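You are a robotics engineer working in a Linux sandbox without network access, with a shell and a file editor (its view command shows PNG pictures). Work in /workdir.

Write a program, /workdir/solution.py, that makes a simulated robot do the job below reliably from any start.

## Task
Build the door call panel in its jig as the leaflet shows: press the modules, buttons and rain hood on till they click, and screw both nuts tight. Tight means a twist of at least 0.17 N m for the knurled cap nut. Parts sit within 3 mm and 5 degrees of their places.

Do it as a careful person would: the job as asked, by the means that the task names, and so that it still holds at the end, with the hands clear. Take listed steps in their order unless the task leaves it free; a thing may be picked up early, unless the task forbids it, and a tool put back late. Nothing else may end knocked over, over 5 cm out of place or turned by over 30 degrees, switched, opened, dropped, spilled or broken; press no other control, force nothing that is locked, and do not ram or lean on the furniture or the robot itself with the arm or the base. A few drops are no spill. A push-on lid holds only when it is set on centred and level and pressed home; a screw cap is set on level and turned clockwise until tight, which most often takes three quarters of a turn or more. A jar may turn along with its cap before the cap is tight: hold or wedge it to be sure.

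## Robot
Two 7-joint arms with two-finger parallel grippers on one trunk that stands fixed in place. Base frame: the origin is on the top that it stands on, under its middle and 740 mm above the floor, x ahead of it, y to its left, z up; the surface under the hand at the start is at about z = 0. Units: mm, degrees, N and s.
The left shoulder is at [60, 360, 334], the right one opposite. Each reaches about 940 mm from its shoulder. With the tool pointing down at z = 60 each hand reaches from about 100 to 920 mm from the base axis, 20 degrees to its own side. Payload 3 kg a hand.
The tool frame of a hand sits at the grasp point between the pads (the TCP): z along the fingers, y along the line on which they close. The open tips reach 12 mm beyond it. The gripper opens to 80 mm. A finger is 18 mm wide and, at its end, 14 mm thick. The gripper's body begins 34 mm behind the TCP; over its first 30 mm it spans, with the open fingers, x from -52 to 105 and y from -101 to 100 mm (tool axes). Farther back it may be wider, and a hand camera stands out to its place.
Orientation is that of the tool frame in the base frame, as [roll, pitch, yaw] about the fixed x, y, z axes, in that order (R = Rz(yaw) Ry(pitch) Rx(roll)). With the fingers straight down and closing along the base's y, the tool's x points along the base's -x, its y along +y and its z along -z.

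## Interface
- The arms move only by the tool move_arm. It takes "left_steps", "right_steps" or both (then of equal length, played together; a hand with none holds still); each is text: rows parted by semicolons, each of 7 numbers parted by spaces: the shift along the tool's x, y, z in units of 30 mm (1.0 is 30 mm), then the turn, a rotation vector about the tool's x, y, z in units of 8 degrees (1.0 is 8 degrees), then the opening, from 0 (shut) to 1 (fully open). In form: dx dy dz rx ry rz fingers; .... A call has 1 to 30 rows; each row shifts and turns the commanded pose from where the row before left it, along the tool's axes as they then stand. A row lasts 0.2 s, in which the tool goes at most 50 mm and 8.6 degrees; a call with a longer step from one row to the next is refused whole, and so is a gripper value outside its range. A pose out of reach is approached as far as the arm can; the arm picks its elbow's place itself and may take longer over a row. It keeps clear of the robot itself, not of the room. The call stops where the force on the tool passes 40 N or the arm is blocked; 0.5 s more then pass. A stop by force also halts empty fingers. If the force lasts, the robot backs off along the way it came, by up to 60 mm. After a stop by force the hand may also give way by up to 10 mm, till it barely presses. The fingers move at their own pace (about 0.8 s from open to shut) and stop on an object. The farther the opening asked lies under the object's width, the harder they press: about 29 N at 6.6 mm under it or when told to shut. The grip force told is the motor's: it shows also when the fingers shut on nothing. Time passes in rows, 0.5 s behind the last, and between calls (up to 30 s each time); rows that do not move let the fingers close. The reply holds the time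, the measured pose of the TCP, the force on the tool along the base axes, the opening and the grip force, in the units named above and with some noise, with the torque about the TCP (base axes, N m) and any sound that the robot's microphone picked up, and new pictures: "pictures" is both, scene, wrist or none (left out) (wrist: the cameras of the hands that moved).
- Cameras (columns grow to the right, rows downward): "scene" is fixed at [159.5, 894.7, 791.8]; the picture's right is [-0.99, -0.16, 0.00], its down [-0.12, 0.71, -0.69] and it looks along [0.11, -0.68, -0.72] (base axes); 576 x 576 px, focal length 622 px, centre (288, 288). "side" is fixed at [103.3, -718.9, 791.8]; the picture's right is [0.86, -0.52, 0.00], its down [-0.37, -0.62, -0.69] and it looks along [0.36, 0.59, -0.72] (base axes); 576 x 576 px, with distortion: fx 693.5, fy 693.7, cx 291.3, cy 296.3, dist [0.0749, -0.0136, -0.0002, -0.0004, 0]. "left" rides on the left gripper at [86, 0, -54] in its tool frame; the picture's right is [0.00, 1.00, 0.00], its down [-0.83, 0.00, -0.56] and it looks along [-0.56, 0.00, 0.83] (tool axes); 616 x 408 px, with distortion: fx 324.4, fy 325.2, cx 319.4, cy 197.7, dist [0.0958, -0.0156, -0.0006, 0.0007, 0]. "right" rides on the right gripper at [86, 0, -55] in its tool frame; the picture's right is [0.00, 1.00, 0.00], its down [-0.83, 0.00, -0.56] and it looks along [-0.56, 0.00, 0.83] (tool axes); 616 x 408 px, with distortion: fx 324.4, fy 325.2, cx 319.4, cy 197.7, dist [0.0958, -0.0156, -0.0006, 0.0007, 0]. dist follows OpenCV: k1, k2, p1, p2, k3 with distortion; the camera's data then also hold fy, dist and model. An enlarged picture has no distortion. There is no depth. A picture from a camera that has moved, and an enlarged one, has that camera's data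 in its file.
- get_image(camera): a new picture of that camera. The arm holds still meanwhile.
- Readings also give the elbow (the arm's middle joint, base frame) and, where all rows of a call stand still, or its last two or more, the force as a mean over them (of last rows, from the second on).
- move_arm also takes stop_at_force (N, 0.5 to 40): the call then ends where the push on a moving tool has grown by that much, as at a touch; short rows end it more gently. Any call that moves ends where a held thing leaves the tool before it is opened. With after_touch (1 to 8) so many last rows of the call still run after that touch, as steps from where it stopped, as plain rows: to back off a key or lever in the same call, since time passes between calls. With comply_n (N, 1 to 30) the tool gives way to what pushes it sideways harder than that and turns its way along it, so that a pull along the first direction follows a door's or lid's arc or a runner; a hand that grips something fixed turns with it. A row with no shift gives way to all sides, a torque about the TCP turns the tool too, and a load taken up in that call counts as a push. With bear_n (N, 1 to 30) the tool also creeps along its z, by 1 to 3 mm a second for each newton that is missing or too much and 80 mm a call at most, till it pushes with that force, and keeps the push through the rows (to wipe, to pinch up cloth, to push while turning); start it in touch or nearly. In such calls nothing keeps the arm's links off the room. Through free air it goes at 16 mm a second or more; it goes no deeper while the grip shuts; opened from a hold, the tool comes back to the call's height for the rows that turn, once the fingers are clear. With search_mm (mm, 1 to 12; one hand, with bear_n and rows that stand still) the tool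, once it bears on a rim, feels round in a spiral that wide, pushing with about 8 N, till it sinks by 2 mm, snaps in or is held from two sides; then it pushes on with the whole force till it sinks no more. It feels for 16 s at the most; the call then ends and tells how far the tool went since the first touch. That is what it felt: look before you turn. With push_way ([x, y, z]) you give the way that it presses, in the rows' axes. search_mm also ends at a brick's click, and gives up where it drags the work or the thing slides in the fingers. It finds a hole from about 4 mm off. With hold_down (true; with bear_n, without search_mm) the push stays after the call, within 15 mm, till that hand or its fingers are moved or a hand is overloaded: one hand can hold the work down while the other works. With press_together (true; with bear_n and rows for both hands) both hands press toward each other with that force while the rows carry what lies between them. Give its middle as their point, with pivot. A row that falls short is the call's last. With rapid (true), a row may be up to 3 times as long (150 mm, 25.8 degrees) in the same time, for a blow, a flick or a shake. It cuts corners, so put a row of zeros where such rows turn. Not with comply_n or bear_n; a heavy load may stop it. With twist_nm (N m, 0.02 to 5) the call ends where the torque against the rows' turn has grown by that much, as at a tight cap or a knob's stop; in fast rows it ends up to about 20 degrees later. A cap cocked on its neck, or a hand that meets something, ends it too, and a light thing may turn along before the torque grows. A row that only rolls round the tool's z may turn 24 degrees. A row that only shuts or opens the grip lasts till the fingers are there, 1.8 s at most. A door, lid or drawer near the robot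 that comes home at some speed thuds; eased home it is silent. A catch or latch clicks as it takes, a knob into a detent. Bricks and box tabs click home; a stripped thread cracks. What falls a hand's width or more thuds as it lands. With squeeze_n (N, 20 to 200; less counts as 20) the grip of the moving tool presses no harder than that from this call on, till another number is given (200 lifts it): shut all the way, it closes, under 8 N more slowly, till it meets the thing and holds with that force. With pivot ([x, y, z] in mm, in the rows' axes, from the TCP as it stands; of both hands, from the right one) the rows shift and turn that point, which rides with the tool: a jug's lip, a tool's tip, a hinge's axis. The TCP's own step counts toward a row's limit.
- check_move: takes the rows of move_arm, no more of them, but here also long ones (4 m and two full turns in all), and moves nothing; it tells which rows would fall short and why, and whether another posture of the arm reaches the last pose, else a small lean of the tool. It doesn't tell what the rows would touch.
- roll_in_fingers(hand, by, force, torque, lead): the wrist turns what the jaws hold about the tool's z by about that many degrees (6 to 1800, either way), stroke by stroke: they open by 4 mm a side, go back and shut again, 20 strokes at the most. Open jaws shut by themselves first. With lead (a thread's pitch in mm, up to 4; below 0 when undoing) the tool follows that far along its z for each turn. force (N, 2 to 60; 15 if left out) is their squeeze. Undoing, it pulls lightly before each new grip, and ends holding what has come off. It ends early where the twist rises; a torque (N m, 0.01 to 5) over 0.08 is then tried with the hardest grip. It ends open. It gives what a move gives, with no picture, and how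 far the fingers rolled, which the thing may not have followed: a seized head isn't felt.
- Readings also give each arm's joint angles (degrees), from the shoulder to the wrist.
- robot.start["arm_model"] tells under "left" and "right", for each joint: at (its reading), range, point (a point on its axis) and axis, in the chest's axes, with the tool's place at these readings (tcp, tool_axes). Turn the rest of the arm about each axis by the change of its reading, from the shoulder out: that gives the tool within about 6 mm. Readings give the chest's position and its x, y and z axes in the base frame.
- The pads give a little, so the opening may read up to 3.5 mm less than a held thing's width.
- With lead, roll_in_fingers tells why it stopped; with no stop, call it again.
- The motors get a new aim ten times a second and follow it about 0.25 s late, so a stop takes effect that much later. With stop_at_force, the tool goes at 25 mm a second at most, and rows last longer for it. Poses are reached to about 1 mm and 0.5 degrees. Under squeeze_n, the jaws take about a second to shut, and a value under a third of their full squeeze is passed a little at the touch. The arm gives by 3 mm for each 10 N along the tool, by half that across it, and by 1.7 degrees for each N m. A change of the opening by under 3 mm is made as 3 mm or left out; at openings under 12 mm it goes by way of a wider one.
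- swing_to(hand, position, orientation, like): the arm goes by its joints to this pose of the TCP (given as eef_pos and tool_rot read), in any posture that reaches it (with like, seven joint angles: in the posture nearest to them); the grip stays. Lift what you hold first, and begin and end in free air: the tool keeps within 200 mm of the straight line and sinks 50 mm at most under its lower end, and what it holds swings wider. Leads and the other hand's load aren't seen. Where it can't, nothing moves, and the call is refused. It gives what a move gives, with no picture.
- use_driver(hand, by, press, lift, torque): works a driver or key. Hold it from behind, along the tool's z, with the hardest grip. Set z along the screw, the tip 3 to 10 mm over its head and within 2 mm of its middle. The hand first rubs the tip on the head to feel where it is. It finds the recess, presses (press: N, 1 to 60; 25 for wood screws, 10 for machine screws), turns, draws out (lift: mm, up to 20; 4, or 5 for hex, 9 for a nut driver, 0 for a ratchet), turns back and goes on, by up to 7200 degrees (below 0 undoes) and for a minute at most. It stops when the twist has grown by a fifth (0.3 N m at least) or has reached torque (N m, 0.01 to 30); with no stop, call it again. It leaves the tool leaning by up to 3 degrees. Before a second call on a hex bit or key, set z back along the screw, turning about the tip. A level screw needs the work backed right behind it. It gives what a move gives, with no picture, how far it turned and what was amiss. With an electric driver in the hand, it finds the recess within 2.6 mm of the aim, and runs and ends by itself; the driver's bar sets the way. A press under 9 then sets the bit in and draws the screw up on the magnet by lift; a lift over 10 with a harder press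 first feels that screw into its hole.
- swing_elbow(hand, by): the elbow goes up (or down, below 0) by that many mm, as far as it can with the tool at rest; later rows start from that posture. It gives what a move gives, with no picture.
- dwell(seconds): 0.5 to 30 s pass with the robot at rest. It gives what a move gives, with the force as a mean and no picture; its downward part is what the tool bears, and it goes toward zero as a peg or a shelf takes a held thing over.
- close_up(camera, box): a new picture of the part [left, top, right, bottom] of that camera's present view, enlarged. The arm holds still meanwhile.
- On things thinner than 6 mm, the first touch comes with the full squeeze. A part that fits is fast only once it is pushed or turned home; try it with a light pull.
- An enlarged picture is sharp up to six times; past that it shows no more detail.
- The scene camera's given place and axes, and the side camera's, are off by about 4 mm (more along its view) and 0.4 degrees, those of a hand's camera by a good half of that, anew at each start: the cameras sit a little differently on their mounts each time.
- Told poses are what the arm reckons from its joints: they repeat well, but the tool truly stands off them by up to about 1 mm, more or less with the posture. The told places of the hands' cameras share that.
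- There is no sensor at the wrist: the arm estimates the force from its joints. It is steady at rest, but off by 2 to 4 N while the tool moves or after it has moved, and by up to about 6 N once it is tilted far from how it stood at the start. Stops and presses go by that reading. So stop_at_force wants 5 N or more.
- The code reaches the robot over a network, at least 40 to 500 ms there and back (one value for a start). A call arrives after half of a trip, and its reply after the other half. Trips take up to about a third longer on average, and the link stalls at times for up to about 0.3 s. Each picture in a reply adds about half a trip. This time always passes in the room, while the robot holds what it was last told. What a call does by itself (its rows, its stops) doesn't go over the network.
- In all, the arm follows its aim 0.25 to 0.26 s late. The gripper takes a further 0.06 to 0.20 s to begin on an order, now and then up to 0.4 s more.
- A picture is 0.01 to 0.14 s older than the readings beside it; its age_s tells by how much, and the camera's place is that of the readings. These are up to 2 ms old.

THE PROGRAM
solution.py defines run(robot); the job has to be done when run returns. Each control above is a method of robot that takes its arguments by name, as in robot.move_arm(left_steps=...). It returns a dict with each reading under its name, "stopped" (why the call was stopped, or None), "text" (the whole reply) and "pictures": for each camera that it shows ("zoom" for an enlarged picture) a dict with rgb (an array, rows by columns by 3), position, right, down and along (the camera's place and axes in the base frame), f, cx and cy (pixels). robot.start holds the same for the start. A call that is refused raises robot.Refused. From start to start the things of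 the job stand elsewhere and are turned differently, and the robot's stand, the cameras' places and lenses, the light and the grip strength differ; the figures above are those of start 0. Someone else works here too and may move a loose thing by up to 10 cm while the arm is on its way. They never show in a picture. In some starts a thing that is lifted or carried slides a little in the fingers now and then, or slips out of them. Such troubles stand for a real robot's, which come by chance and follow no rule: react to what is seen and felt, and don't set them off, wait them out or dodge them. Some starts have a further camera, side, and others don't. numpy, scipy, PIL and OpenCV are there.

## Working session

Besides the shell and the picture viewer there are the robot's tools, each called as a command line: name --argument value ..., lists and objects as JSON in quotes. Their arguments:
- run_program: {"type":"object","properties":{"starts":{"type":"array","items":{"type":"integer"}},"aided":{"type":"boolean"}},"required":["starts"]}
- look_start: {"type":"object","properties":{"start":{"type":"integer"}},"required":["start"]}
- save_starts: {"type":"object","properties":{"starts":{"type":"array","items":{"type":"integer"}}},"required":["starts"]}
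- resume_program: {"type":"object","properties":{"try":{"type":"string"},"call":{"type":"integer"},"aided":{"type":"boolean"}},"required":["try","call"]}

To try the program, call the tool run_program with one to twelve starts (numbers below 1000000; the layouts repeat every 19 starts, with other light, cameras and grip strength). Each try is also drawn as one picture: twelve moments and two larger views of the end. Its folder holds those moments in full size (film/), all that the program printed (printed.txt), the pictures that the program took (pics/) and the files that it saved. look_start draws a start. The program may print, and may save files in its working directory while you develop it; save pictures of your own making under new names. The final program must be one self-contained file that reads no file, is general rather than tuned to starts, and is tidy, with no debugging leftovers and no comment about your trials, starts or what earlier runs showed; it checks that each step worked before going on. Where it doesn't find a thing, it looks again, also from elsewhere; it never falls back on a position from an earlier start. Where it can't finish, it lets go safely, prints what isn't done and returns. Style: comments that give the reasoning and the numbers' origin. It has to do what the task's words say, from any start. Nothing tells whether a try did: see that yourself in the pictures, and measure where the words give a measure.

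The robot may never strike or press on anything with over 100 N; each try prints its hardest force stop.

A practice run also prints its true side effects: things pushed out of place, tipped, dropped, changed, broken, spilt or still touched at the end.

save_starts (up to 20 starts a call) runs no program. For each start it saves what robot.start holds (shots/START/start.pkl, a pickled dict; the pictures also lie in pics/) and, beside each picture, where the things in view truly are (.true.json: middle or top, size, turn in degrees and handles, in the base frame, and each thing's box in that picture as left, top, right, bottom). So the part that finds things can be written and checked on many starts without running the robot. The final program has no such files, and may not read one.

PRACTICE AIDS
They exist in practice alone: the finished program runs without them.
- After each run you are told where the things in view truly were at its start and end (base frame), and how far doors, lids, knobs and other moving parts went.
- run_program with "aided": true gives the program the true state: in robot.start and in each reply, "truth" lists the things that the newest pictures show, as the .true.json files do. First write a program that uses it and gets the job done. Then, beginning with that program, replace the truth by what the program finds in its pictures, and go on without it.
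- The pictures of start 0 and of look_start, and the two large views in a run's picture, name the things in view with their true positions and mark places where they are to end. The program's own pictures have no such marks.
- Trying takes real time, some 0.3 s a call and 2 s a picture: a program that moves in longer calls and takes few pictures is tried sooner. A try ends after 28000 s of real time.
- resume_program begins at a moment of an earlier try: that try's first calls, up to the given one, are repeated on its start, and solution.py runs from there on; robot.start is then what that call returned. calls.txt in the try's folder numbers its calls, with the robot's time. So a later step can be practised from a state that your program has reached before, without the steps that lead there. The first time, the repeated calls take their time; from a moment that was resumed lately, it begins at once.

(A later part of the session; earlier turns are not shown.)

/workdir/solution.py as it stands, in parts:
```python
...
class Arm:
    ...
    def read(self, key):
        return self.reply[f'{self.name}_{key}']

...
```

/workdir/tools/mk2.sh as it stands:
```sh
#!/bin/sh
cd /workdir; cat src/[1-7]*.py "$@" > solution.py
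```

```bash
cd /workdir && ls && wc -l src/*.py tools/dbg.py && tools/mk2.sh tools/dbg.py && python3 -c "import ast;ast.parse(open('solution.py').read())" && cat src/35_search.py
```

```text
log.txt
pics
runs
shots
solution.py
src
src_old
start0
tools
view
    73 src/10_geometry.py
   314 src/20_shapes.py
    48 src/25_colour.py
   198 src/30_fit.py
   190 src/35_search.py
   128 src/50_chain.py
   145 src/55_room.py
   313 src/60_arm.py
   206 src/65_grasp.py
   177 src/68_finder.py
   345 src/70_job.py
   123 tools/dbg.py
  2260 total


# ---------------------------------------------------------------------------------------------
# Searching a picture for a shape
# ---------------------------------------------------------------------------------------------

def paint_template(shape, T=None, rim=0):
    """Sample points of a shape, as it lies in a pose or any way up: place, normal and paint.

    A rim of mat, so many mm outside the shape, keeps it from matching inside something larger.
    """
    up = np.zeros(3) if T is None else T[2, :3]
    rows = np.c_[shape.skin, shape.normals, shape.paints][shape.normals @ up > -0.5]
    # Small patches of another paint tell the ends apart, so they get more than their share.
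    groups = [rows[rows[:, 6] == paint] for paint in np.unique(rows[:, 6])]
    rows = [group[:min(90, int(2.5 * len(group) ** 0.5))] for group in groups]
    if rim:
        level, height = np.delete(np.eye(3), np.abs(up).argmax(), 0), shape.size @ np.abs(up)
        for t in np.linspace(-0.9, 0.9, 12):
            for side in np.array([(1, t), (-1, t), (t, 1), (t, -1)]) @ level:
                place = shape.middle + side * (shape.size / 2 + rim) - up * height / 2
                # With this normal the point faces the eye unless the shape stands before it.
                normal = (np.trunc(side) * min(height, 25) / rim + up) / 2
                rows.append([np.r_[place, normal, 0]])
    return np.vstack(rows).astype(np.float32)


def paint_scores(view, template, poses):
    """For each pose, the share of the template's points that show in their paint."""
    lens = np.array([[view.f, 0, view.centre[0] + 1.5], [0, view.f, view.centre[1] + 1.5], [0, 0, 1]])
    places = np.c_[template[:, :3], np.ones(len(template), np.float32)].T
    rows, cols, _ = view.open_paints.shape
    scores = []
    for T in np.array_split(poses, len(poses) // 2000 + 1):
        p = (lens @ (inverse(view.pose) @ T)[:, :3]).astype(np.float32).reshape(-1, 4) @ places
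        depth = np.maximum(p[2::3], 1)
        u = (p[0::3] / depth).clip(0, cols - 1).astype(np.int32)
        v = (p[1::3] / depth).clip(0, rows - 1).astype(np.int32)
        sight = np.einsum('nij,ni->nj', T[:, :3, :3], view.eye - T[:, :3, 3]).astype(np.float32)
        facing = np.maximum(sight @ template[:, 3:6].T, 0)
        fits = view.open_paints.ravel()[(v * cols + u) * len(PAINTS) + template[:, 6].astype(np.int32)]
        scores.append((fits * facing).sum(1) / (facing.sum(1) + 1e-6))
    return np.concatenate(scores)


def level_steps(steps):
    """Poses from rows of x, y and yaw."""
    T = np.tile(np.eye(4), (len(steps), 1, 1))
    c, s = np.cos(np.radians(steps[:, 2])), np.sin(np.radians(steps[:, 2]))
    T[:, 0, 0], T[:, 0, 1], T[:, 1, 0], T[:, 1, 1], T[:, :2, 3] = c, -s, s, c, steps[:, :2]
    return T


def paint_search(view, shape, rest, spots, pitch, count):
    """The best few (score, pose) of a resting shape over spots that lie `pitch` apart."""
    template = paint_template(shape, rest, 0.7 * pitch)
    reach = np.linalg.norm(apply(rest, shape.corners)[:, :2], axis=1).max()
    twist = min(30, math.degrees(1.5 * pitch / reach))
    turns = len(shape.symmetries) if abs(rest[2, 2]) > 0.9 else 1
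    yaws = np.arange(0, 360 / turns, twist)
    steps = np.c_[np.repeat(spots[:, :2], len(yaws), 0), np.tile(yaws, len(spots))]

    def rate(steps):
        return paint_scores(view, template, level_steps(steps) @ rest)

    def distinct(steps, scores, count):
        kept = []
        while len(kept) < count and scores.max(initial=0) > 0:
            kept.append(scores.argmax())
            off = steps - steps[kept[-1]]
            turned = np.abs((off[:, 2] * turns + 180) % 360 - 180) / turns
            scores = np.where((np.hypot(*off[:, :2].T) < reach / 2) & (turned < 35), 0, scores)
        return kept

    steps = steps[distinct(steps, rate(steps), 5 * count)]
    if not len(steps):
        return []
    around = np.array(list(itertools.product((0, -1, 1), repeat=3))) * [pitch, pitch, twist]
    for scale in (0.7, 0.5, 0.3, 0.15):
        tried = steps[:, None] + scale * around
        scores = rate(tried.reshape(-1, 3)).reshape(len(steps), -1)
        steps, scores = tried[np.arange(len(steps)), scores.argmax(1)], scores.max(1)
    return [(scores[i], level_steps(steps)[i] @ rest) for i in distinct(steps, scores, count)]


def lying(shape, error):
    """The freedom of a thing on the table whose ends are known to so many mm."""
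    return [error, error, 0.5, 0.1, 0.1, min(120 * error / shape.size.max(), 8)]


def aslant(shape, error):
    """The same for a thing that may lie any way."""
    return np.r_[[error] * 3, 120 * error / np.array([shape.size[1], *[shape.size.max()] * 2])]


def right_way_up(view, shape, T):
    """A nut looks alike both ways up, but for the hole that shows as a dark middle."""
    if shape is not SHAPES['nut']:
        return T
    flipped = T @ shift(z=shape.size[2]) @ turn(x=180)
    upright, upset = sorted((T, flipped), key=lambda T: apply(inverse(T), view.eye)[2], reverse=True)
    rings = apply(upright, [circle(0, 0, r, shape.size[2]) for r in (1.5, 7)])
    middle, face = np.median(sample(view.smooth, view.project(rings))[..., 0], axis=1)
    return upset if middle < 0.6 * face else upright


def confirm(view, shape, guess):
    """Fit a guess to the edges; gives (score, pose), where paint and edges must both agree."""
    if abs(guess[2, 2]) > 0.9:
        guess = right_way_up(view, shape, guess)
    T, support = fit_pose(shape, guess, [view], lying(shape, 2.5))
    paint = paint_scores(view, paint_template(shape, T, 4), T[None])[0]
    return paint * (1 + support) / 2, T


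def oddness(shape, rest):
    """Things mostly lie as low as they can, and seldom upside down."""
    heights = [apply(T, shape.corners)[:, 2].max() for T in (rest, *shape.rests)]
    return 0.005 * (heights[0] - min(heights)) + 0.04 * (rest[2, 2] < -0.5)


def identify(view, kinds, spots, pitch):
    """What may lie at some spots: (score, kind, pose) for the likeliest few, the best first."""
    rough = [(score - oddness(SHAPES[kind], rest), kind, T)
             for kind in kinds for rest in SHAPES[kind].rests[:1 if SHAPES[kind].is_long else None]
             for score, T in paint_search(view, SHAPES[kind], rest, spots, pitch, 2)]
    rough.sort(key=lambda entry: -entry[0])
    found = []
    for rank, (_, kind, guess) in enumerate(rough[:10]):
        shape = SHAPES[kind]
        # Paint tells little of a thing's turn, so the best guesses are tried turned too.
        yaws = (0, 180) if shape.is_long else (0, -22, 22, 45, -90, 90, 180)
        for yaw in yaws if rank < 2 else (0,):
            turned = nudge(guess, np.r_[0, 0, 0, 0, 0, yaw], apply(guess, shape.middle))
            score, T = confirm(view, shape, turned)
            found.append((score - oddness(shape, T), kind, T))
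    return sorted(found, key=lambda entry: -entry[0])


def scatter(poses, shape, spread, rng):
    """The poses, each nudged at random along and about the shape's axes through its middle."""
    steps = np.tile(np.eye(4), (len(poses), 1, 1))
    by = rng.normal(0, spread, (len(poses), 6))
    steps[:, :3, :3] = Rotation.from_rotvec(by[:, 3:], degrees=True).as_matrix()
    steps[:, :3, 3] = by[:, :3] + shape.middle - steps[:, :3, :3] @ shape.middle
    return poses @ steps


def tumble_search(views, shape, middles, count):
    """The best few poses of a shape that may lie any way, with its middle near one of some points.

    Of many random poses the best ones breed, each apart from the others, in ever smaller steps.
    """
    rng, template = np.random.default_rng(0), paint_template(shape)

    def rate(poses):
        lowest = (poses[:, 2, :3] @ box_corners(shape.bounds).T).min(1) + poses[:, 2, 3]
        scores = np.mean([paint_scores(view, template, poses) for view in views], axis=0)
        return scores + 0.02 * np.minimum(lowest + 2, 0)    # nothing lies below the table

    poses = level_steps(np.c_[np.zeros((100000, 2)), rng.uniform(0, 360, 100000)])
    poses = poses @ np.array(shape.rests)[rng.integers(len(shape.rests), size=len(poses))]
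    poses[:, :3, 3] = middles[rng.integers(len(middles), size=len(poses))] - poses[:, :3, :3] @ shape.middle
    poses = scatter(poses, shape, aslant(shape, 4), rng)
    poses = poses[np.argsort(-rate(poses))[:300]]
    for error in (6, 5, 4, 3, 2, 2, 1, 1):
        tried = scatter(np.tile(poses, (40, 1, 1)), shape, aslant(shape, error), rng)
        tried[:len(poses)] = poses
        scores = rate(tried).reshape(40, -1)
        poses = tried.reshape(40, -1, 4, 4)[scores.argmax(0), np.arange(len(poses))]
    kept = []
    for T in poses[np.argsort(-scores.max(0))]:
        if all(corner_miss(shape, T @ S, U) > 6 for U in kept for S in shape.symmetries):
            kept.append(T)
        if len(kept) == count:
            break
    return kept


def corner_miss(shape, A, B):
    """How far a shape's corners lie apart in two poses, at the most."""
    return np.linalg.norm(apply(A, shape.corners) - apply(B, shape.corners), axis=1).max()


def fit_mount(view):
    """How a hand's camera truly sits on the tool, from where the fingertips show in its picture."""
    (fingers, tool), view.blockers = view.blockers[0], []
    # Mounts are off by about 1.5 mm across the view, 2.5 mm along it, and 0.2 degrees.
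    seen, support = fit_pose(fingers, tool, [view], [2, 2, 3, 0.2, 0.2, 0.2], view.pose)
    return inverse(seen) @ view.pose, support
```

```bash
cd /workdir && cat src/68_finder.py
```

```text
# ---------------------------------------------------------------------------------------------
# Finding the things
# ---------------------------------------------------------------------------------------------

# A right match mostly scores over 0.6, and a wrong one under 0.4. Between these two bounds, a
# match counts only till a better one is found.
SEEN, SURE = 0.42, 0.55


class Finder:
    def __init__(self, room, arms):
        self.room, self.arms = room, arms

    def overlook(self, x, y, z):
        """Bring a camera to a point, looking about straight down; gives its arm."""
        # The picture's long side should run along the table's depth, and each arm keep to its side.
        yaws = np.arange(0, 360, 30)
        turns = np.array([turn(z=yaw) @ turn(y=26) @ DOWN for yaw in yaws])
        options = []
        for arm, side in zip(self.arms, (1, -1)):
            tools = np.array([shift(*([x, y, z] - (T @ arm.camera)[:3, 3])) @ T for T in turns])
            postures, costs = arm.postures(tools)
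            costs += 2 + side * (2 * np.sin(np.radians(yaws)) - (y - 50) / 100)
            costs[self.room.travel_gap(tools, arm.gap, None) < 15] = np.inf
            options += zip(costs, [arm] * len(yaws), postures, tools)
        for cost, arm, q, tool in sorted(options, key=lambda option: option[0])[:4]:
            if np.isfinite(cost):
                with contextlib.suppress(Trouble):
                    arm.travel(q, tool)
                    arm.grip(80)
                    return arm
        raise Trouble('no camera can be brought there')

    def whole_view(self, arm):
        """A picture of all that the hand sees; the first one also calibrates its camera."""
        if arm.mat is None:
            view = arm.look()
            camera, support = fit_mount(view)
            if support > 0.6:
                arm.camera, arm.mat = camera, view.mat
        return arm.look()

    def missing(self, is_long):
        return [t for t in self.room.things if t.score < SURE and t.shape.is_long == is_long]

    def find_long(self, views):
        for thing in self.missing(True):
            for view in views:
                cells = ndimage.binary_dilation(on_ground(view, self.room.unexplained(view, thing)), iterations=2)
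                spots = GROUND[::2, ::2][cells[::2, ::2]]
                for score, _, pose in identify(view, [thing.kind], spots, 10)[:1]:
                    if score > max(thing.score, SEEN):
                        thing.put(pose, score)

    def patches(self, view):
        """Corners of the ground round each unexplained patch that could be a small part or two."""
        count, labels = cv2.connectedComponents(cv2.morphologyEx(
            self.room.unexplained(view, *self.missing(False)), cv2.MORPH_CLOSE, np.ones((5, 5))))
        found = []
        for label in range(1, count):
            uv = np.argwhere(labels == label)[:, ::-1]
            places = view.ground(uv, 10)
            low, high = places.min(0), places.max(0)
            area = len(uv) * (norm(low - view.eye) / view.f) ** 2
            # A nut covers 400 square mm, the hood up to 4000.
            if area > 150 and norm(high - low) < 170 and view.inside(uv, 3).all():
                found.append((low, high))
        return sorted(found, key=lambda corners: norm(sum(corners) / 2 - view.eye))

    def find_small(self, arm, view):
        tried = []
        while self.missing(False):
            fresh = [(low, high) for low, high in self.patches(view)
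                     if all(norm(low - a) + norm(high - b) > 15 for a, b in tried)]
            if not fresh:
                return
            tried.append(fresh[0])
            middle, half = sum(fresh[0]) / 2, np.maximum((fresh[0][1] - fresh[0][0]) / 2 - 15, 15)
            zoom = arm.look(middle + np.outer((-1, 1), [*half[:2] + 30, 0]))
            spots = middle[:2] + np.mgrid[-half[0]:half[0] + 1:5, -half[1]:half[1] + 1:5].reshape(2, -1).T
            loose = [t for t in self.room.things if not t.seated and not t.shape.is_long]
            for score, kind, pose in identify(zoom, dict.fromkeys(t.kind for t in loose), spots, 5):
                # What was taken for this part elsewhere, but much less surely, is unknown again.
                thing = min((t for t in loose if t.kind == kind), key=lambda t: t.score)
                if score > max(thing.score + 0.1 * (thing.score >= SURE), SEEN):
                    thing.put(pose, score)
                    break

    def scan(self, x, y, z):
        """Look down from a point: forget the loose things that are gone, and find missing ones."""
        arm = self.overlook(x, y, z)
        view = self.whole_view(arm)
        for thing in self.room.things:
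            if thing.pose is not None and not thing.seated:
                if paint_scores(view, paint_template(thing.shape, thing.pose), thing.pose[None]) < 0.22:
                    thing.lose()
        self.find_long([view])
        self.find_small(arm, view)

    def survey(self, dx=0, dy=0):
        """Chart the whole table from four points, 520 mm up; each sees 600 mm of its width."""
        points = [(350 + dx, y + dy, 520) for y in (590, 220, -450, -110)]
        views = [self.whole_view(self.overlook(*point)) for point in points]
        bare = self.room.chart_mat(views)
        self.find_long(views)
        for point in points[::-1]:
            if self.missing(False) or self.missing(True):
                self.scan(*point)
        self.room.chart_clutter(views, bare)

    def views_round(self, thing, point, height, corners=None):
        """Pictures from three sides of a point, in which what was to be expected counts less."""
        x, y, _ = point.clip((260, -600, 0), (480, 700, 0))
        views = []
        for dx, dy in ((90, 0), (-40, -100), (-40, 100)):
            with contextlib.suppress(Trouble):
                view = self.overlook(x + dx, y + dy, height).look(corners)
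                view.paints = view.paints * (1 - 0.6 * self.room.expected(view, thing)[..., None])
                views.append(view)
        if len(views) < 2:
            raise Trouble('no camera can be brought there')
        return views

    def rummage(self, thing, point):
        """Look round a point for a thing that may lie on others, or lean against them."""
        shape, views = thing.shape, self.views_round(thing, point, 500)
        cells = np.mgrid[-220:221:5, -220:221:5, 5:66:10].reshape(3, -1).T + point * (1, 1, 0)
        cells = cells[((cells[:, :2] > self.room.mat[0]) & (cells[:, :2] < self.room.mat[1])).all(1)]
        # Where its paints show unexpectedly in all pictures, something like it is.
        likeness = np.zeros(len(cells))
        for view in views:
            uv = (view.project(cells) + 1.5).clip(0, np.array(view.rgb.shape[1::-1])).astype(int)
            maps = view.open_paints[..., np.unique(shape.paints)].max(2)
            likeness += cv2.blur(maps, (7, 7))[uv[:, 1], uv[:, 0]]
        guesses, tried = tumble_search(views, shape, cells[np.argsort(-likeness)[:3000]], 30), []
        for middle in (apply(T, shape.middle) for T in guesses):
            if len(tried) < 3 and all(norm(middle - other) > 40 for other in tried):
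                tried.append(middle)
                near = [T for T in guesses if norm(apply(T, shape.middle) - middle) < 20]
                if self.inspect(thing, near[0]) >= SURE:
                    return

    def inspect(self, thing, guess):
        """Settle from close by how a thing lies, if it is about where it is guessed to be."""
        shape, middle = thing.shape, apply(guess, thing.shape.middle)
        corners = apply(guess, box_corners(shape.bounds + (-20, 20)))
        views = self.views_round(thing, middle, 400 if shape.is_long else 330, corners)
        found = []
        for guess in tumble_search(views, shape, middle[None], 12):
            guess = right_way_up(views[0], shape, guess)
            pose, support = fit_pose(shape, guess, views, aslant(shape, 2), guess)
            paints = [paint_scores(view, paint_template(shape), pose[None]) for view in views]
            found.append((np.mean(paints) ** 0.5 * (0.2 + support), pose))
        score, pose = max(found, key=lambda entry: entry[0])
        if score > max(thing.score, SEEN):
            thing.put(pose, score, aslant=True)
        return score

    def seek(self, thing):
        """Look for a thing round where it was last, then all over the table, then on the panel."""
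        looks = [functools.partial(self.survey, *offset) for offset in ((-80, 90), (70, -90))]
        if thing.last_seen is not None:
            x, y, _ = thing.last_seen.clip((230, -600, 0), (480, 700, 0))
            near = [functools.partial(self.scan, x + dx, y + dy, 450) for dx, dy in ((0, 0), (60, 90))]
            # Where the quick look has misled before, the thorough one comes first.
            near.insert(0 if thing.searches % 3 == 2 else 2,
                        functools.partial(self.rummage, thing, thing.last_seen))
            looks = [*near, *looks, functools.partial(self.rummage, thing, self.room.things[0].middle)]
        thing.searches += 1
        for look in looks:
            with contextlib.suppress(Trouble):
                look()
            if thing.score >= SURE:
                break
        return thing.pose is not None
```

```bash
cd /workdir && cat src/70_job.py
```

```text
# ---------------------------------------------------------------------------------------------
# The job
# ---------------------------------------------------------------------------------------------

# The leaflet's steps: each part, its place along the panel and its height over the table.
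STEPS = [('backplate', 0, 10), ('board', 0, 20.6),
         *[(kind, x, 22.3) for kind, (x, *_) in MODULES.items()],
         ('fascia', 0, 26), ('nut', -STUD_X, 45.5), ('nut', STUD_X, 45.5), ('hood', -117.5, 36.5)]
CLICKING = (*MODULES, 'hood')
SQUEEZE = 40        # N; enough to press a part home, and a nut slips in it before its thread suffers
GOOD, MATCH = 0.56, 0.45    # from close by, 0.6 and more of a shape's edges show; of a wrong pose's, 0.4
TWIST = 0.35        # N m; twice what the nuts need, as the arm's estimate of it is rough
THREAD = 6.5        # mm that a nut goes down its stud, at 1 mm a turn


class Job:
    def __init__(self, robot):
        self.jig, self.parts = Thing('jig'), [Thing(*step) for step in STEPS]
        self.room = Room([self.jig, *self.parts])
        self.arms = left, right = [Arm(robot, name, self.room) for name in ('left', 'right')]
        left.other, right.other = right, left
        self.finder, self.planner = Finder(self.room, self.arms), Planner(self.room, self.arms)
        self.troubles = Trouble, robot.Refused
        self.origin = None      # where the part in the hand was picked up

    # -- the panel --

    @property
    def built(self):
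        """The parts that are on so far; they shift together within the jig's play."""
        return [part for part in self.parts if part.fitted] or [self.jig]

    def seat(self, part, like=np.eye(4)):
        """Where a part belongs; of the ways that it may face there, the one most like a pose."""
        base = self.built[0]
        seat = base.pose @ inverse(base.seat) @ part.seat
        return min((seat @ S for S in part.shape.symmetries), key=lambda T: apart(T, like)[1])

    def miss(self, part):
        return corner_miss(part.shape, part.pose, self.seat(part, part.pose))

    def lies_on_seat(self, part):
        """Whether a part lacks no more than its last push or turns; any other is taken off."""
        limit = THREAD + 3 if part.kind == 'nut' else 4.5 if part.kind in CLICKING else 0
        return part.pose is not None and self.miss(part) < limit

    def view_seat(self, arm, part):
        """Take a picture round a part's seat, and measure in it where the panel stands."""
        corners = box_corners(part.shape.bounds + [[[-45, 45], [-15, 15], [0, 0]]])
        view = arm.look(apply(self.seat(part), corners))
        built, base, fingers = self.built, self.built[0], view.blockers
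        view.blockers = fingers + self.room.known([self.jig, *built])
        places = [inverse(base.pose) @ thing.pose for thing in built]
        panel = joined([(thing.shape, T) for thing, T in zip(built, places)])
        level = on_table(*base.pose[:2, 3], heading(base.pose[:3, 0])) @ base.seat
        error = 4 if base is self.jig else 1.2      # the jig has been seen from afar only
        pose, support = fit_pose(panel, level, [view], [error, error, 0.7, 0.05, 0.05, error / 4])
        if support < 0.7 * MATCH:       # many of the panel's edges lie in its own shade
            raise Trouble('the panel does not look as it should')
        for thing, T in zip(built, places):
            thing.pose = pose @ T
        view.blockers = fingers + [thing.item for thing in built]
        return view

    def check_seat(self, arm, part):
        """Measure a part that was just let go; gives how far its corners are off their places."""
        view = self.view_seat(arm, part)
        shape, seat, tilt = part.shape, self.seat(part, part.pose), 120 / part.shape.size.max()
        # It lies either on its seat, or some mm higher and aslant.
        fits = [fit_pose(shape, shift(z=z) @ seat, [view], np.repeat([error, error * tilt], 3))
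                for z, error in ((0, 1), (5, 2.5))]
        part.pose, support = max(fits, key=lambda fit: fit[1] + 0.03 * (fit is fits[0]))
        if support < MATCH:
            part.lose()
            raise Trouble(f'the {part.kind} does not show on its seat')
        return self.miss(part)

    # -- carrying --

    def approach(self, arm, tool):
        self.planner.at = arm, tool
        arm.hover(tool)

    def reach(self, part, move):
        """Look at a part from close by, and bring the open fingers to it."""
        arm, shape = move.arm, part.shape
        arm.grip(move.width + JAW_ROOM)
        self.approach(arm, part.pose @ move.grasp)
        view = arm.look(apply(part.pose, box_corners(shape.bounds + (-12, 12))))
        view.blockers += self.room.known([part])
        freedom = aslant(shape, 1.5) if part.aslant else lying(shape, 2.5)
        pose, support = fit_pose(shape, part.pose, [view], freedom, part.pose if part.aslant else np.eye(4))
        if support < MATCH:
            part.lose()
            raise Trouble(f'the {part.kind} is not where it was')
        part.pose, tool = pose, pose @ move.grasp
        arm.move(shift(z=arm.aim[2, 3] - tool[2, 3]) @ tool)
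        if arm.touch(tool, 12) and arm.aim[2, 3] > tool[2, 3] + 2:
            raise Trouble(f'the hand met something over the {part.kind}')

    def take(self, part, move):
        self.reach(part, move)
        move.arm.grip(0, squeeze_n=SQUEEZE)
        if not -3.5 < move.arm.read('opening') - move.width < 1.5:
            raise Trouble(f'the fingers did not close on the {part.kind} as planned')

    def pick(self, part, move):
        self.take(part, move)
        arm, self.origin = move.arm, part.pose
        arm.load = Load(part, inverse(part.pose) @ arm.aim, move.width)
        self.room.snapped, part.searches = False, 0
        part.lose()
        arm.rise(arm.aim)

    def view_load(self, arm):
        """Measure how the part sits in the fingers: the pads leave it free in their own plane."""
        part, grasp, _ = arm.load
        guess = arm.pose @ inverse(grasp)
        view = arm.look(apply(guess, box_corners(part.shape.bounds + (-10, 10))))
        pose, support = fit_pose(part.shape, guess, [view], [2, 0.3, 2, 0.7, 3, 0.7], arm.pose)
        if support < GOOD:      # it may have slid, or swung about the line between the pads
            guesses = [arm.pose @ shift(x, 0, z) @ turn(y=angle) @ inverse(grasp)
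                       for x, z, angle in itertools.product((-4, 4), (-2, 5), (0, -14, 14))]
            fits = [fit_pose(part.shape, T, [view], [3, 0.3, 3, 1, 5, 1], arm.pose) for T in guesses]
            pose, support = max([(pose, support + 0.05), *fits], key=lambda fit: fit[1])
        if support < MATCH:
            raise Trouble(f'the {part.kind} does not show in the fingers as it should')
        arm.load = arm.load._replace(grasp=inverse(pose) @ arm.pose)
        return pose

    def lower(self, arm, target):
        """Lower the load to a pose till it touches; gives how far over that it stopped."""
        self.view_load(arm)
        tool = target @ arm.load.grasp
        arm.move(shift(z=max(arm.aim[2, 3] - tool[2, 3], 40)) @ tool)
        arm.touch(shift(z=-6) @ tool, 36)
        return arm.pose[2, 3] - tool[2, 3]

    def lay_down(self, arm, target, result):
        self.approach(arm, target @ arm.load.grasp)
        if self.lower(arm, target) > 4:
            raise Trouble('something lies in the way on the table')
        arm.load.thing.put(result)
        arm.let_go()

    # -- fitting --

    def height_over(self, arm, target):
        """How far the load's highest end stands over its seat; infinite if it is beside it."""
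        if self.room.snapped:
            return 0.0
        corners = box_corners(arm.load.thing.shape.bounds)
        off = apply(self.view_load(arm), corners) - apply(target, corners)
        return off[:, 2].max() if norm(off[:, :2].mean(0)) < 5 else np.inf

    def insert(self, arm, target):
        """Bring the load down onto its seat, and feel for that where the load hangs on a rim."""
        part = arm.load.thing
        # A module goes in to 2 mm over its seat; it hangs at 3.5 mm on its header's chamfer and at
        # 6.5 mm on its top. An end of a long part hangs at 5 mm or more.
        allowed = THREAD + 0.7 if part.kind == 'nut' else 3.0
        for attempt in range(3):
            self.lower(arm, target)
            height = self.height_over(arm, target)
            if part.kind == 'camera' and height > 5.6 and (part.tries < 3 or attempt):
                # Its top is square but its socket is oblong, so it may be a quarter turn off. Both
                # ways get a plain try first, as feeling round would push it off the header.
                arm.load = arm.load._replace(grasp=turn(z=-90) @ arm.load.grasp)
                self.origin = self.origin @ turn(z=90)
                break
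            if allowed < height < 15:
                arm.move(rest=4, bear_n=8, search_mm=2 + attempt, push_way=list(-arm.aim[2, :3]))
                height = self.height_over(arm, target)
            if height <= allowed:
                part.put(shift(z=height) @ target)
                part.seated, arm.load = True, None
                return
            arm.rise(target @ arm.load.grasp)
        raise Trouble(f'the {part.kind} does not go onto its seat')

    def press(self, arm, clearance=0):
        """Press a push fit till it clicks. It takes up to 25 N; the arm gives 9 mm under 30 N."""
        arm.move(shift(z=-16 - clearance) @ arm.aim, step=1.5, stop_at_force=30)

    def free_turn(self, arm, stud, way):
        """The poses through which the hand can turn about a stud, clockwise or back."""
        q, poses = arm.joints, []
        for angle in range(8, 170, 8):
            tool = screwed(stud, way * angle) @ arm.aim
            q, reached = arm.chain.solve(tool[None], q, free=True)
            if not reached[0] or arm.chain.slack(q)[0] < 4 or arm.self_gap(q)[0] < 0:
                break
            poses.append(tool)
        while poses and not arm.can(*poses):
            poses = poses[:-2]
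        return poses

    def screw(self, arm, nut, move):
        """Turn a nut down stroke by stroke; it is tight if it stops the hand twice in a row."""
        seat_z, was_stopped = self.seat(nut)[2, 3], False
        left = nut.pose[2, 3] - seat_z      # in mm, and so in turns
        for _ in range(60):
            start, poses = arm.aim, self.free_turn(arm, nut.pose, 1)
            # A millimetre too deep gives the 3 N that make the thread catch.
            poses = [shift(z=-1 - 8 * i / 360) @ T for i, T in enumerate(poses)]
            stopped = arm.move(*poses, twist_nm=TWIST)
            angle = apart(start, arm.pose)[1]
            left -= angle / 360
            nut.pose = shift(z=seat_z + max(left, 0) - nut.pose[2, 3]) @ nut.pose
            if stopped and was_stopped and angle < 50:
                return 'torque' in stopped and left < 2
            if left < -3.5:
                break
            was_stopped = stopped
            arm.grip(move.width + JAW_ROOM)
            # The next grip is the planned one, centred on the nut where it now stands.
            yaw = heading(arm.aim[:3, 1]) - heading((nut.pose @ move.grasp)[:3, 1])
            arm.move(nut.pose @ turn(z=yaw) @ move.grasp)
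            arm.move(*self.free_turn(arm, nut.pose, -1))
            arm.grip(0, squeeze_n=SQUEEZE)
            if abs(arm.read('opening') - move.width) > 3:
                break
        return False

    def put_on(self, part, move):
        """Carry a part to its seat; the fingers still hold it there."""
        # The arm's errors change with its posture, so the seat is measured in the one that counts.
        arm = move.arm
        arm.grip(move.width + JAW_ROOM)
        self.approach(arm, move.target @ move.grasp)
        self.view_seat(arm, part)
        target = self.seat(part, move.target)
        self.pick(part, move)
        self.approach(arm, target @ arm.load.grasp)
        part.tries += 1
        self.insert(arm, target)

    def fit(self, part, move):
        """Take a part to its seat, unless it lies there already, and fix it there."""
        arm = move.arm
        if part.seated and part.kind == 'hood':
            self.reach(part, move)
            self.press(arm, 8)
        else:
            (self.take if part.seated else self.put_on)(part, move)
            # Pressed by one wall, the hood would only tilt.
            if part.kind in CLICKING and move.width > 10:
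                self.press(arm)
        fast = self.screw(arm, part, move) if part.kind == 'nut' else part.kind not in CLICKING
        arm.let_go()
        if not (part.kind in CLICKING and self.room.snapped):
            miss = self.check_seat(arm, part)
            if miss > 3.5 or not fast:
                part.seated, part.aslant = self.lies_on_seat(part), True
                raise Trouble(f'the {part.kind} is not home yet')
        if part is not self.parts[0]:
            part.pose = self.seat(part, part.pose)
        part.fitted = True

    # -- the whole --

    def recover(self, part):
        """Put back what is held, and lift the hands clear."""
        self.planner.failures.append(self.planner.at)
        self.planner.at = None
        for arm in self.arms:
            if arm.load:
                with contextlib.suppress(Trouble):
                    arm.rise(arm.aim)
                    self.lay_down(arm, self.origin, self.origin)
                    return
            if arm.load:
                with contextlib.suppress(Trouble):
                    arm.touch(shift(z=-arm.aim[2, 3]) @ arm.aim, 0)
                part.lose(arm.aim[:3, 3])
            if arm.aim[2, 3] < 90:
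                arm.let_go()

    def advance(self, part, straight):
        """Make one move with a part: to its seat, or to a spot for a new grip."""
        move = self.planner.plan(part, self.seat(part), straight)
        if move.arm is None:
            part.lose()
            raise Trouble(f'no way is found to move the {part.kind}')
        if move.result is None:
            self.fit(part, move)
        else:
            self.pick(part, move)
            self.lay_down(move.arm, move.target, move.result)

    def attempt(self, part, straight=True):
        if part.pose is None:
            if not self.finder.seek(part):
                raise Trouble(f'the {part.kind} is not found')
            part.seated = self.lies_on_seat(part)
        try:
            self.advance(part, straight)
        except self.troubles as trouble:
            print(f'Trying again: {trouble}.')
            self.recover(part)

    def explore(self):
        for arm in self.arms:
            # The leaflet stands 265 mm high, from x = 500 on.
            up = shift(z=420 - arm.aim[2, 3]) @ arm.aim
            arm.move(shift(z=np.clip(350 - arm.aim[2, 3], 0, 100)) @ arm.aim,
                     shift(x=min(0, 520 - up[0, 3])) @ up)
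        self.finder.survey()
        if self.jig.pose is None and not self.finder.seek(self.jig):
            raise Trouble('the jig is not found')
        self.jig.seated = True

    def is_cramped(self, part):
        """Whether a loose part lies so close to the jig that the panel will be in the hand's way."""
        if part.pose is None:
            return False
        return box_distance(self.jig.shape.bounds, apply(inverse(self.jig.pose), part.middle)) < 28

    def build(self):
        for step, part in enumerate(self.parts):
            if part.kind == 'camera':       # from here on the panel grows tall
                for other in self.parts[step + 1:]:
                    if not other.shape.is_long and self.is_cramped(other):
                        self.attempt(other, straight=False)
            for _ in range(18):
                if not part.fitted:
                    self.attempt(part)
            if not part.fitted:
                raise Trouble(f'the {part.kind} could not be fitted')


def run(robot):
    job = Job(robot)
    try:
        job.explore()
        job.build()
    except job.troubles as trouble:
        print(f'Giving up: {trouble}.')
    for arm in job.arms:
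        with contextlib.suppress(*job.troubles):
            arm.travel(PARKED)
    left = [part.kind for part in job.parts if not part.fitted]
    print(f'Not done: {", ".join(left)}.' if left else 'The panel is built.')
```

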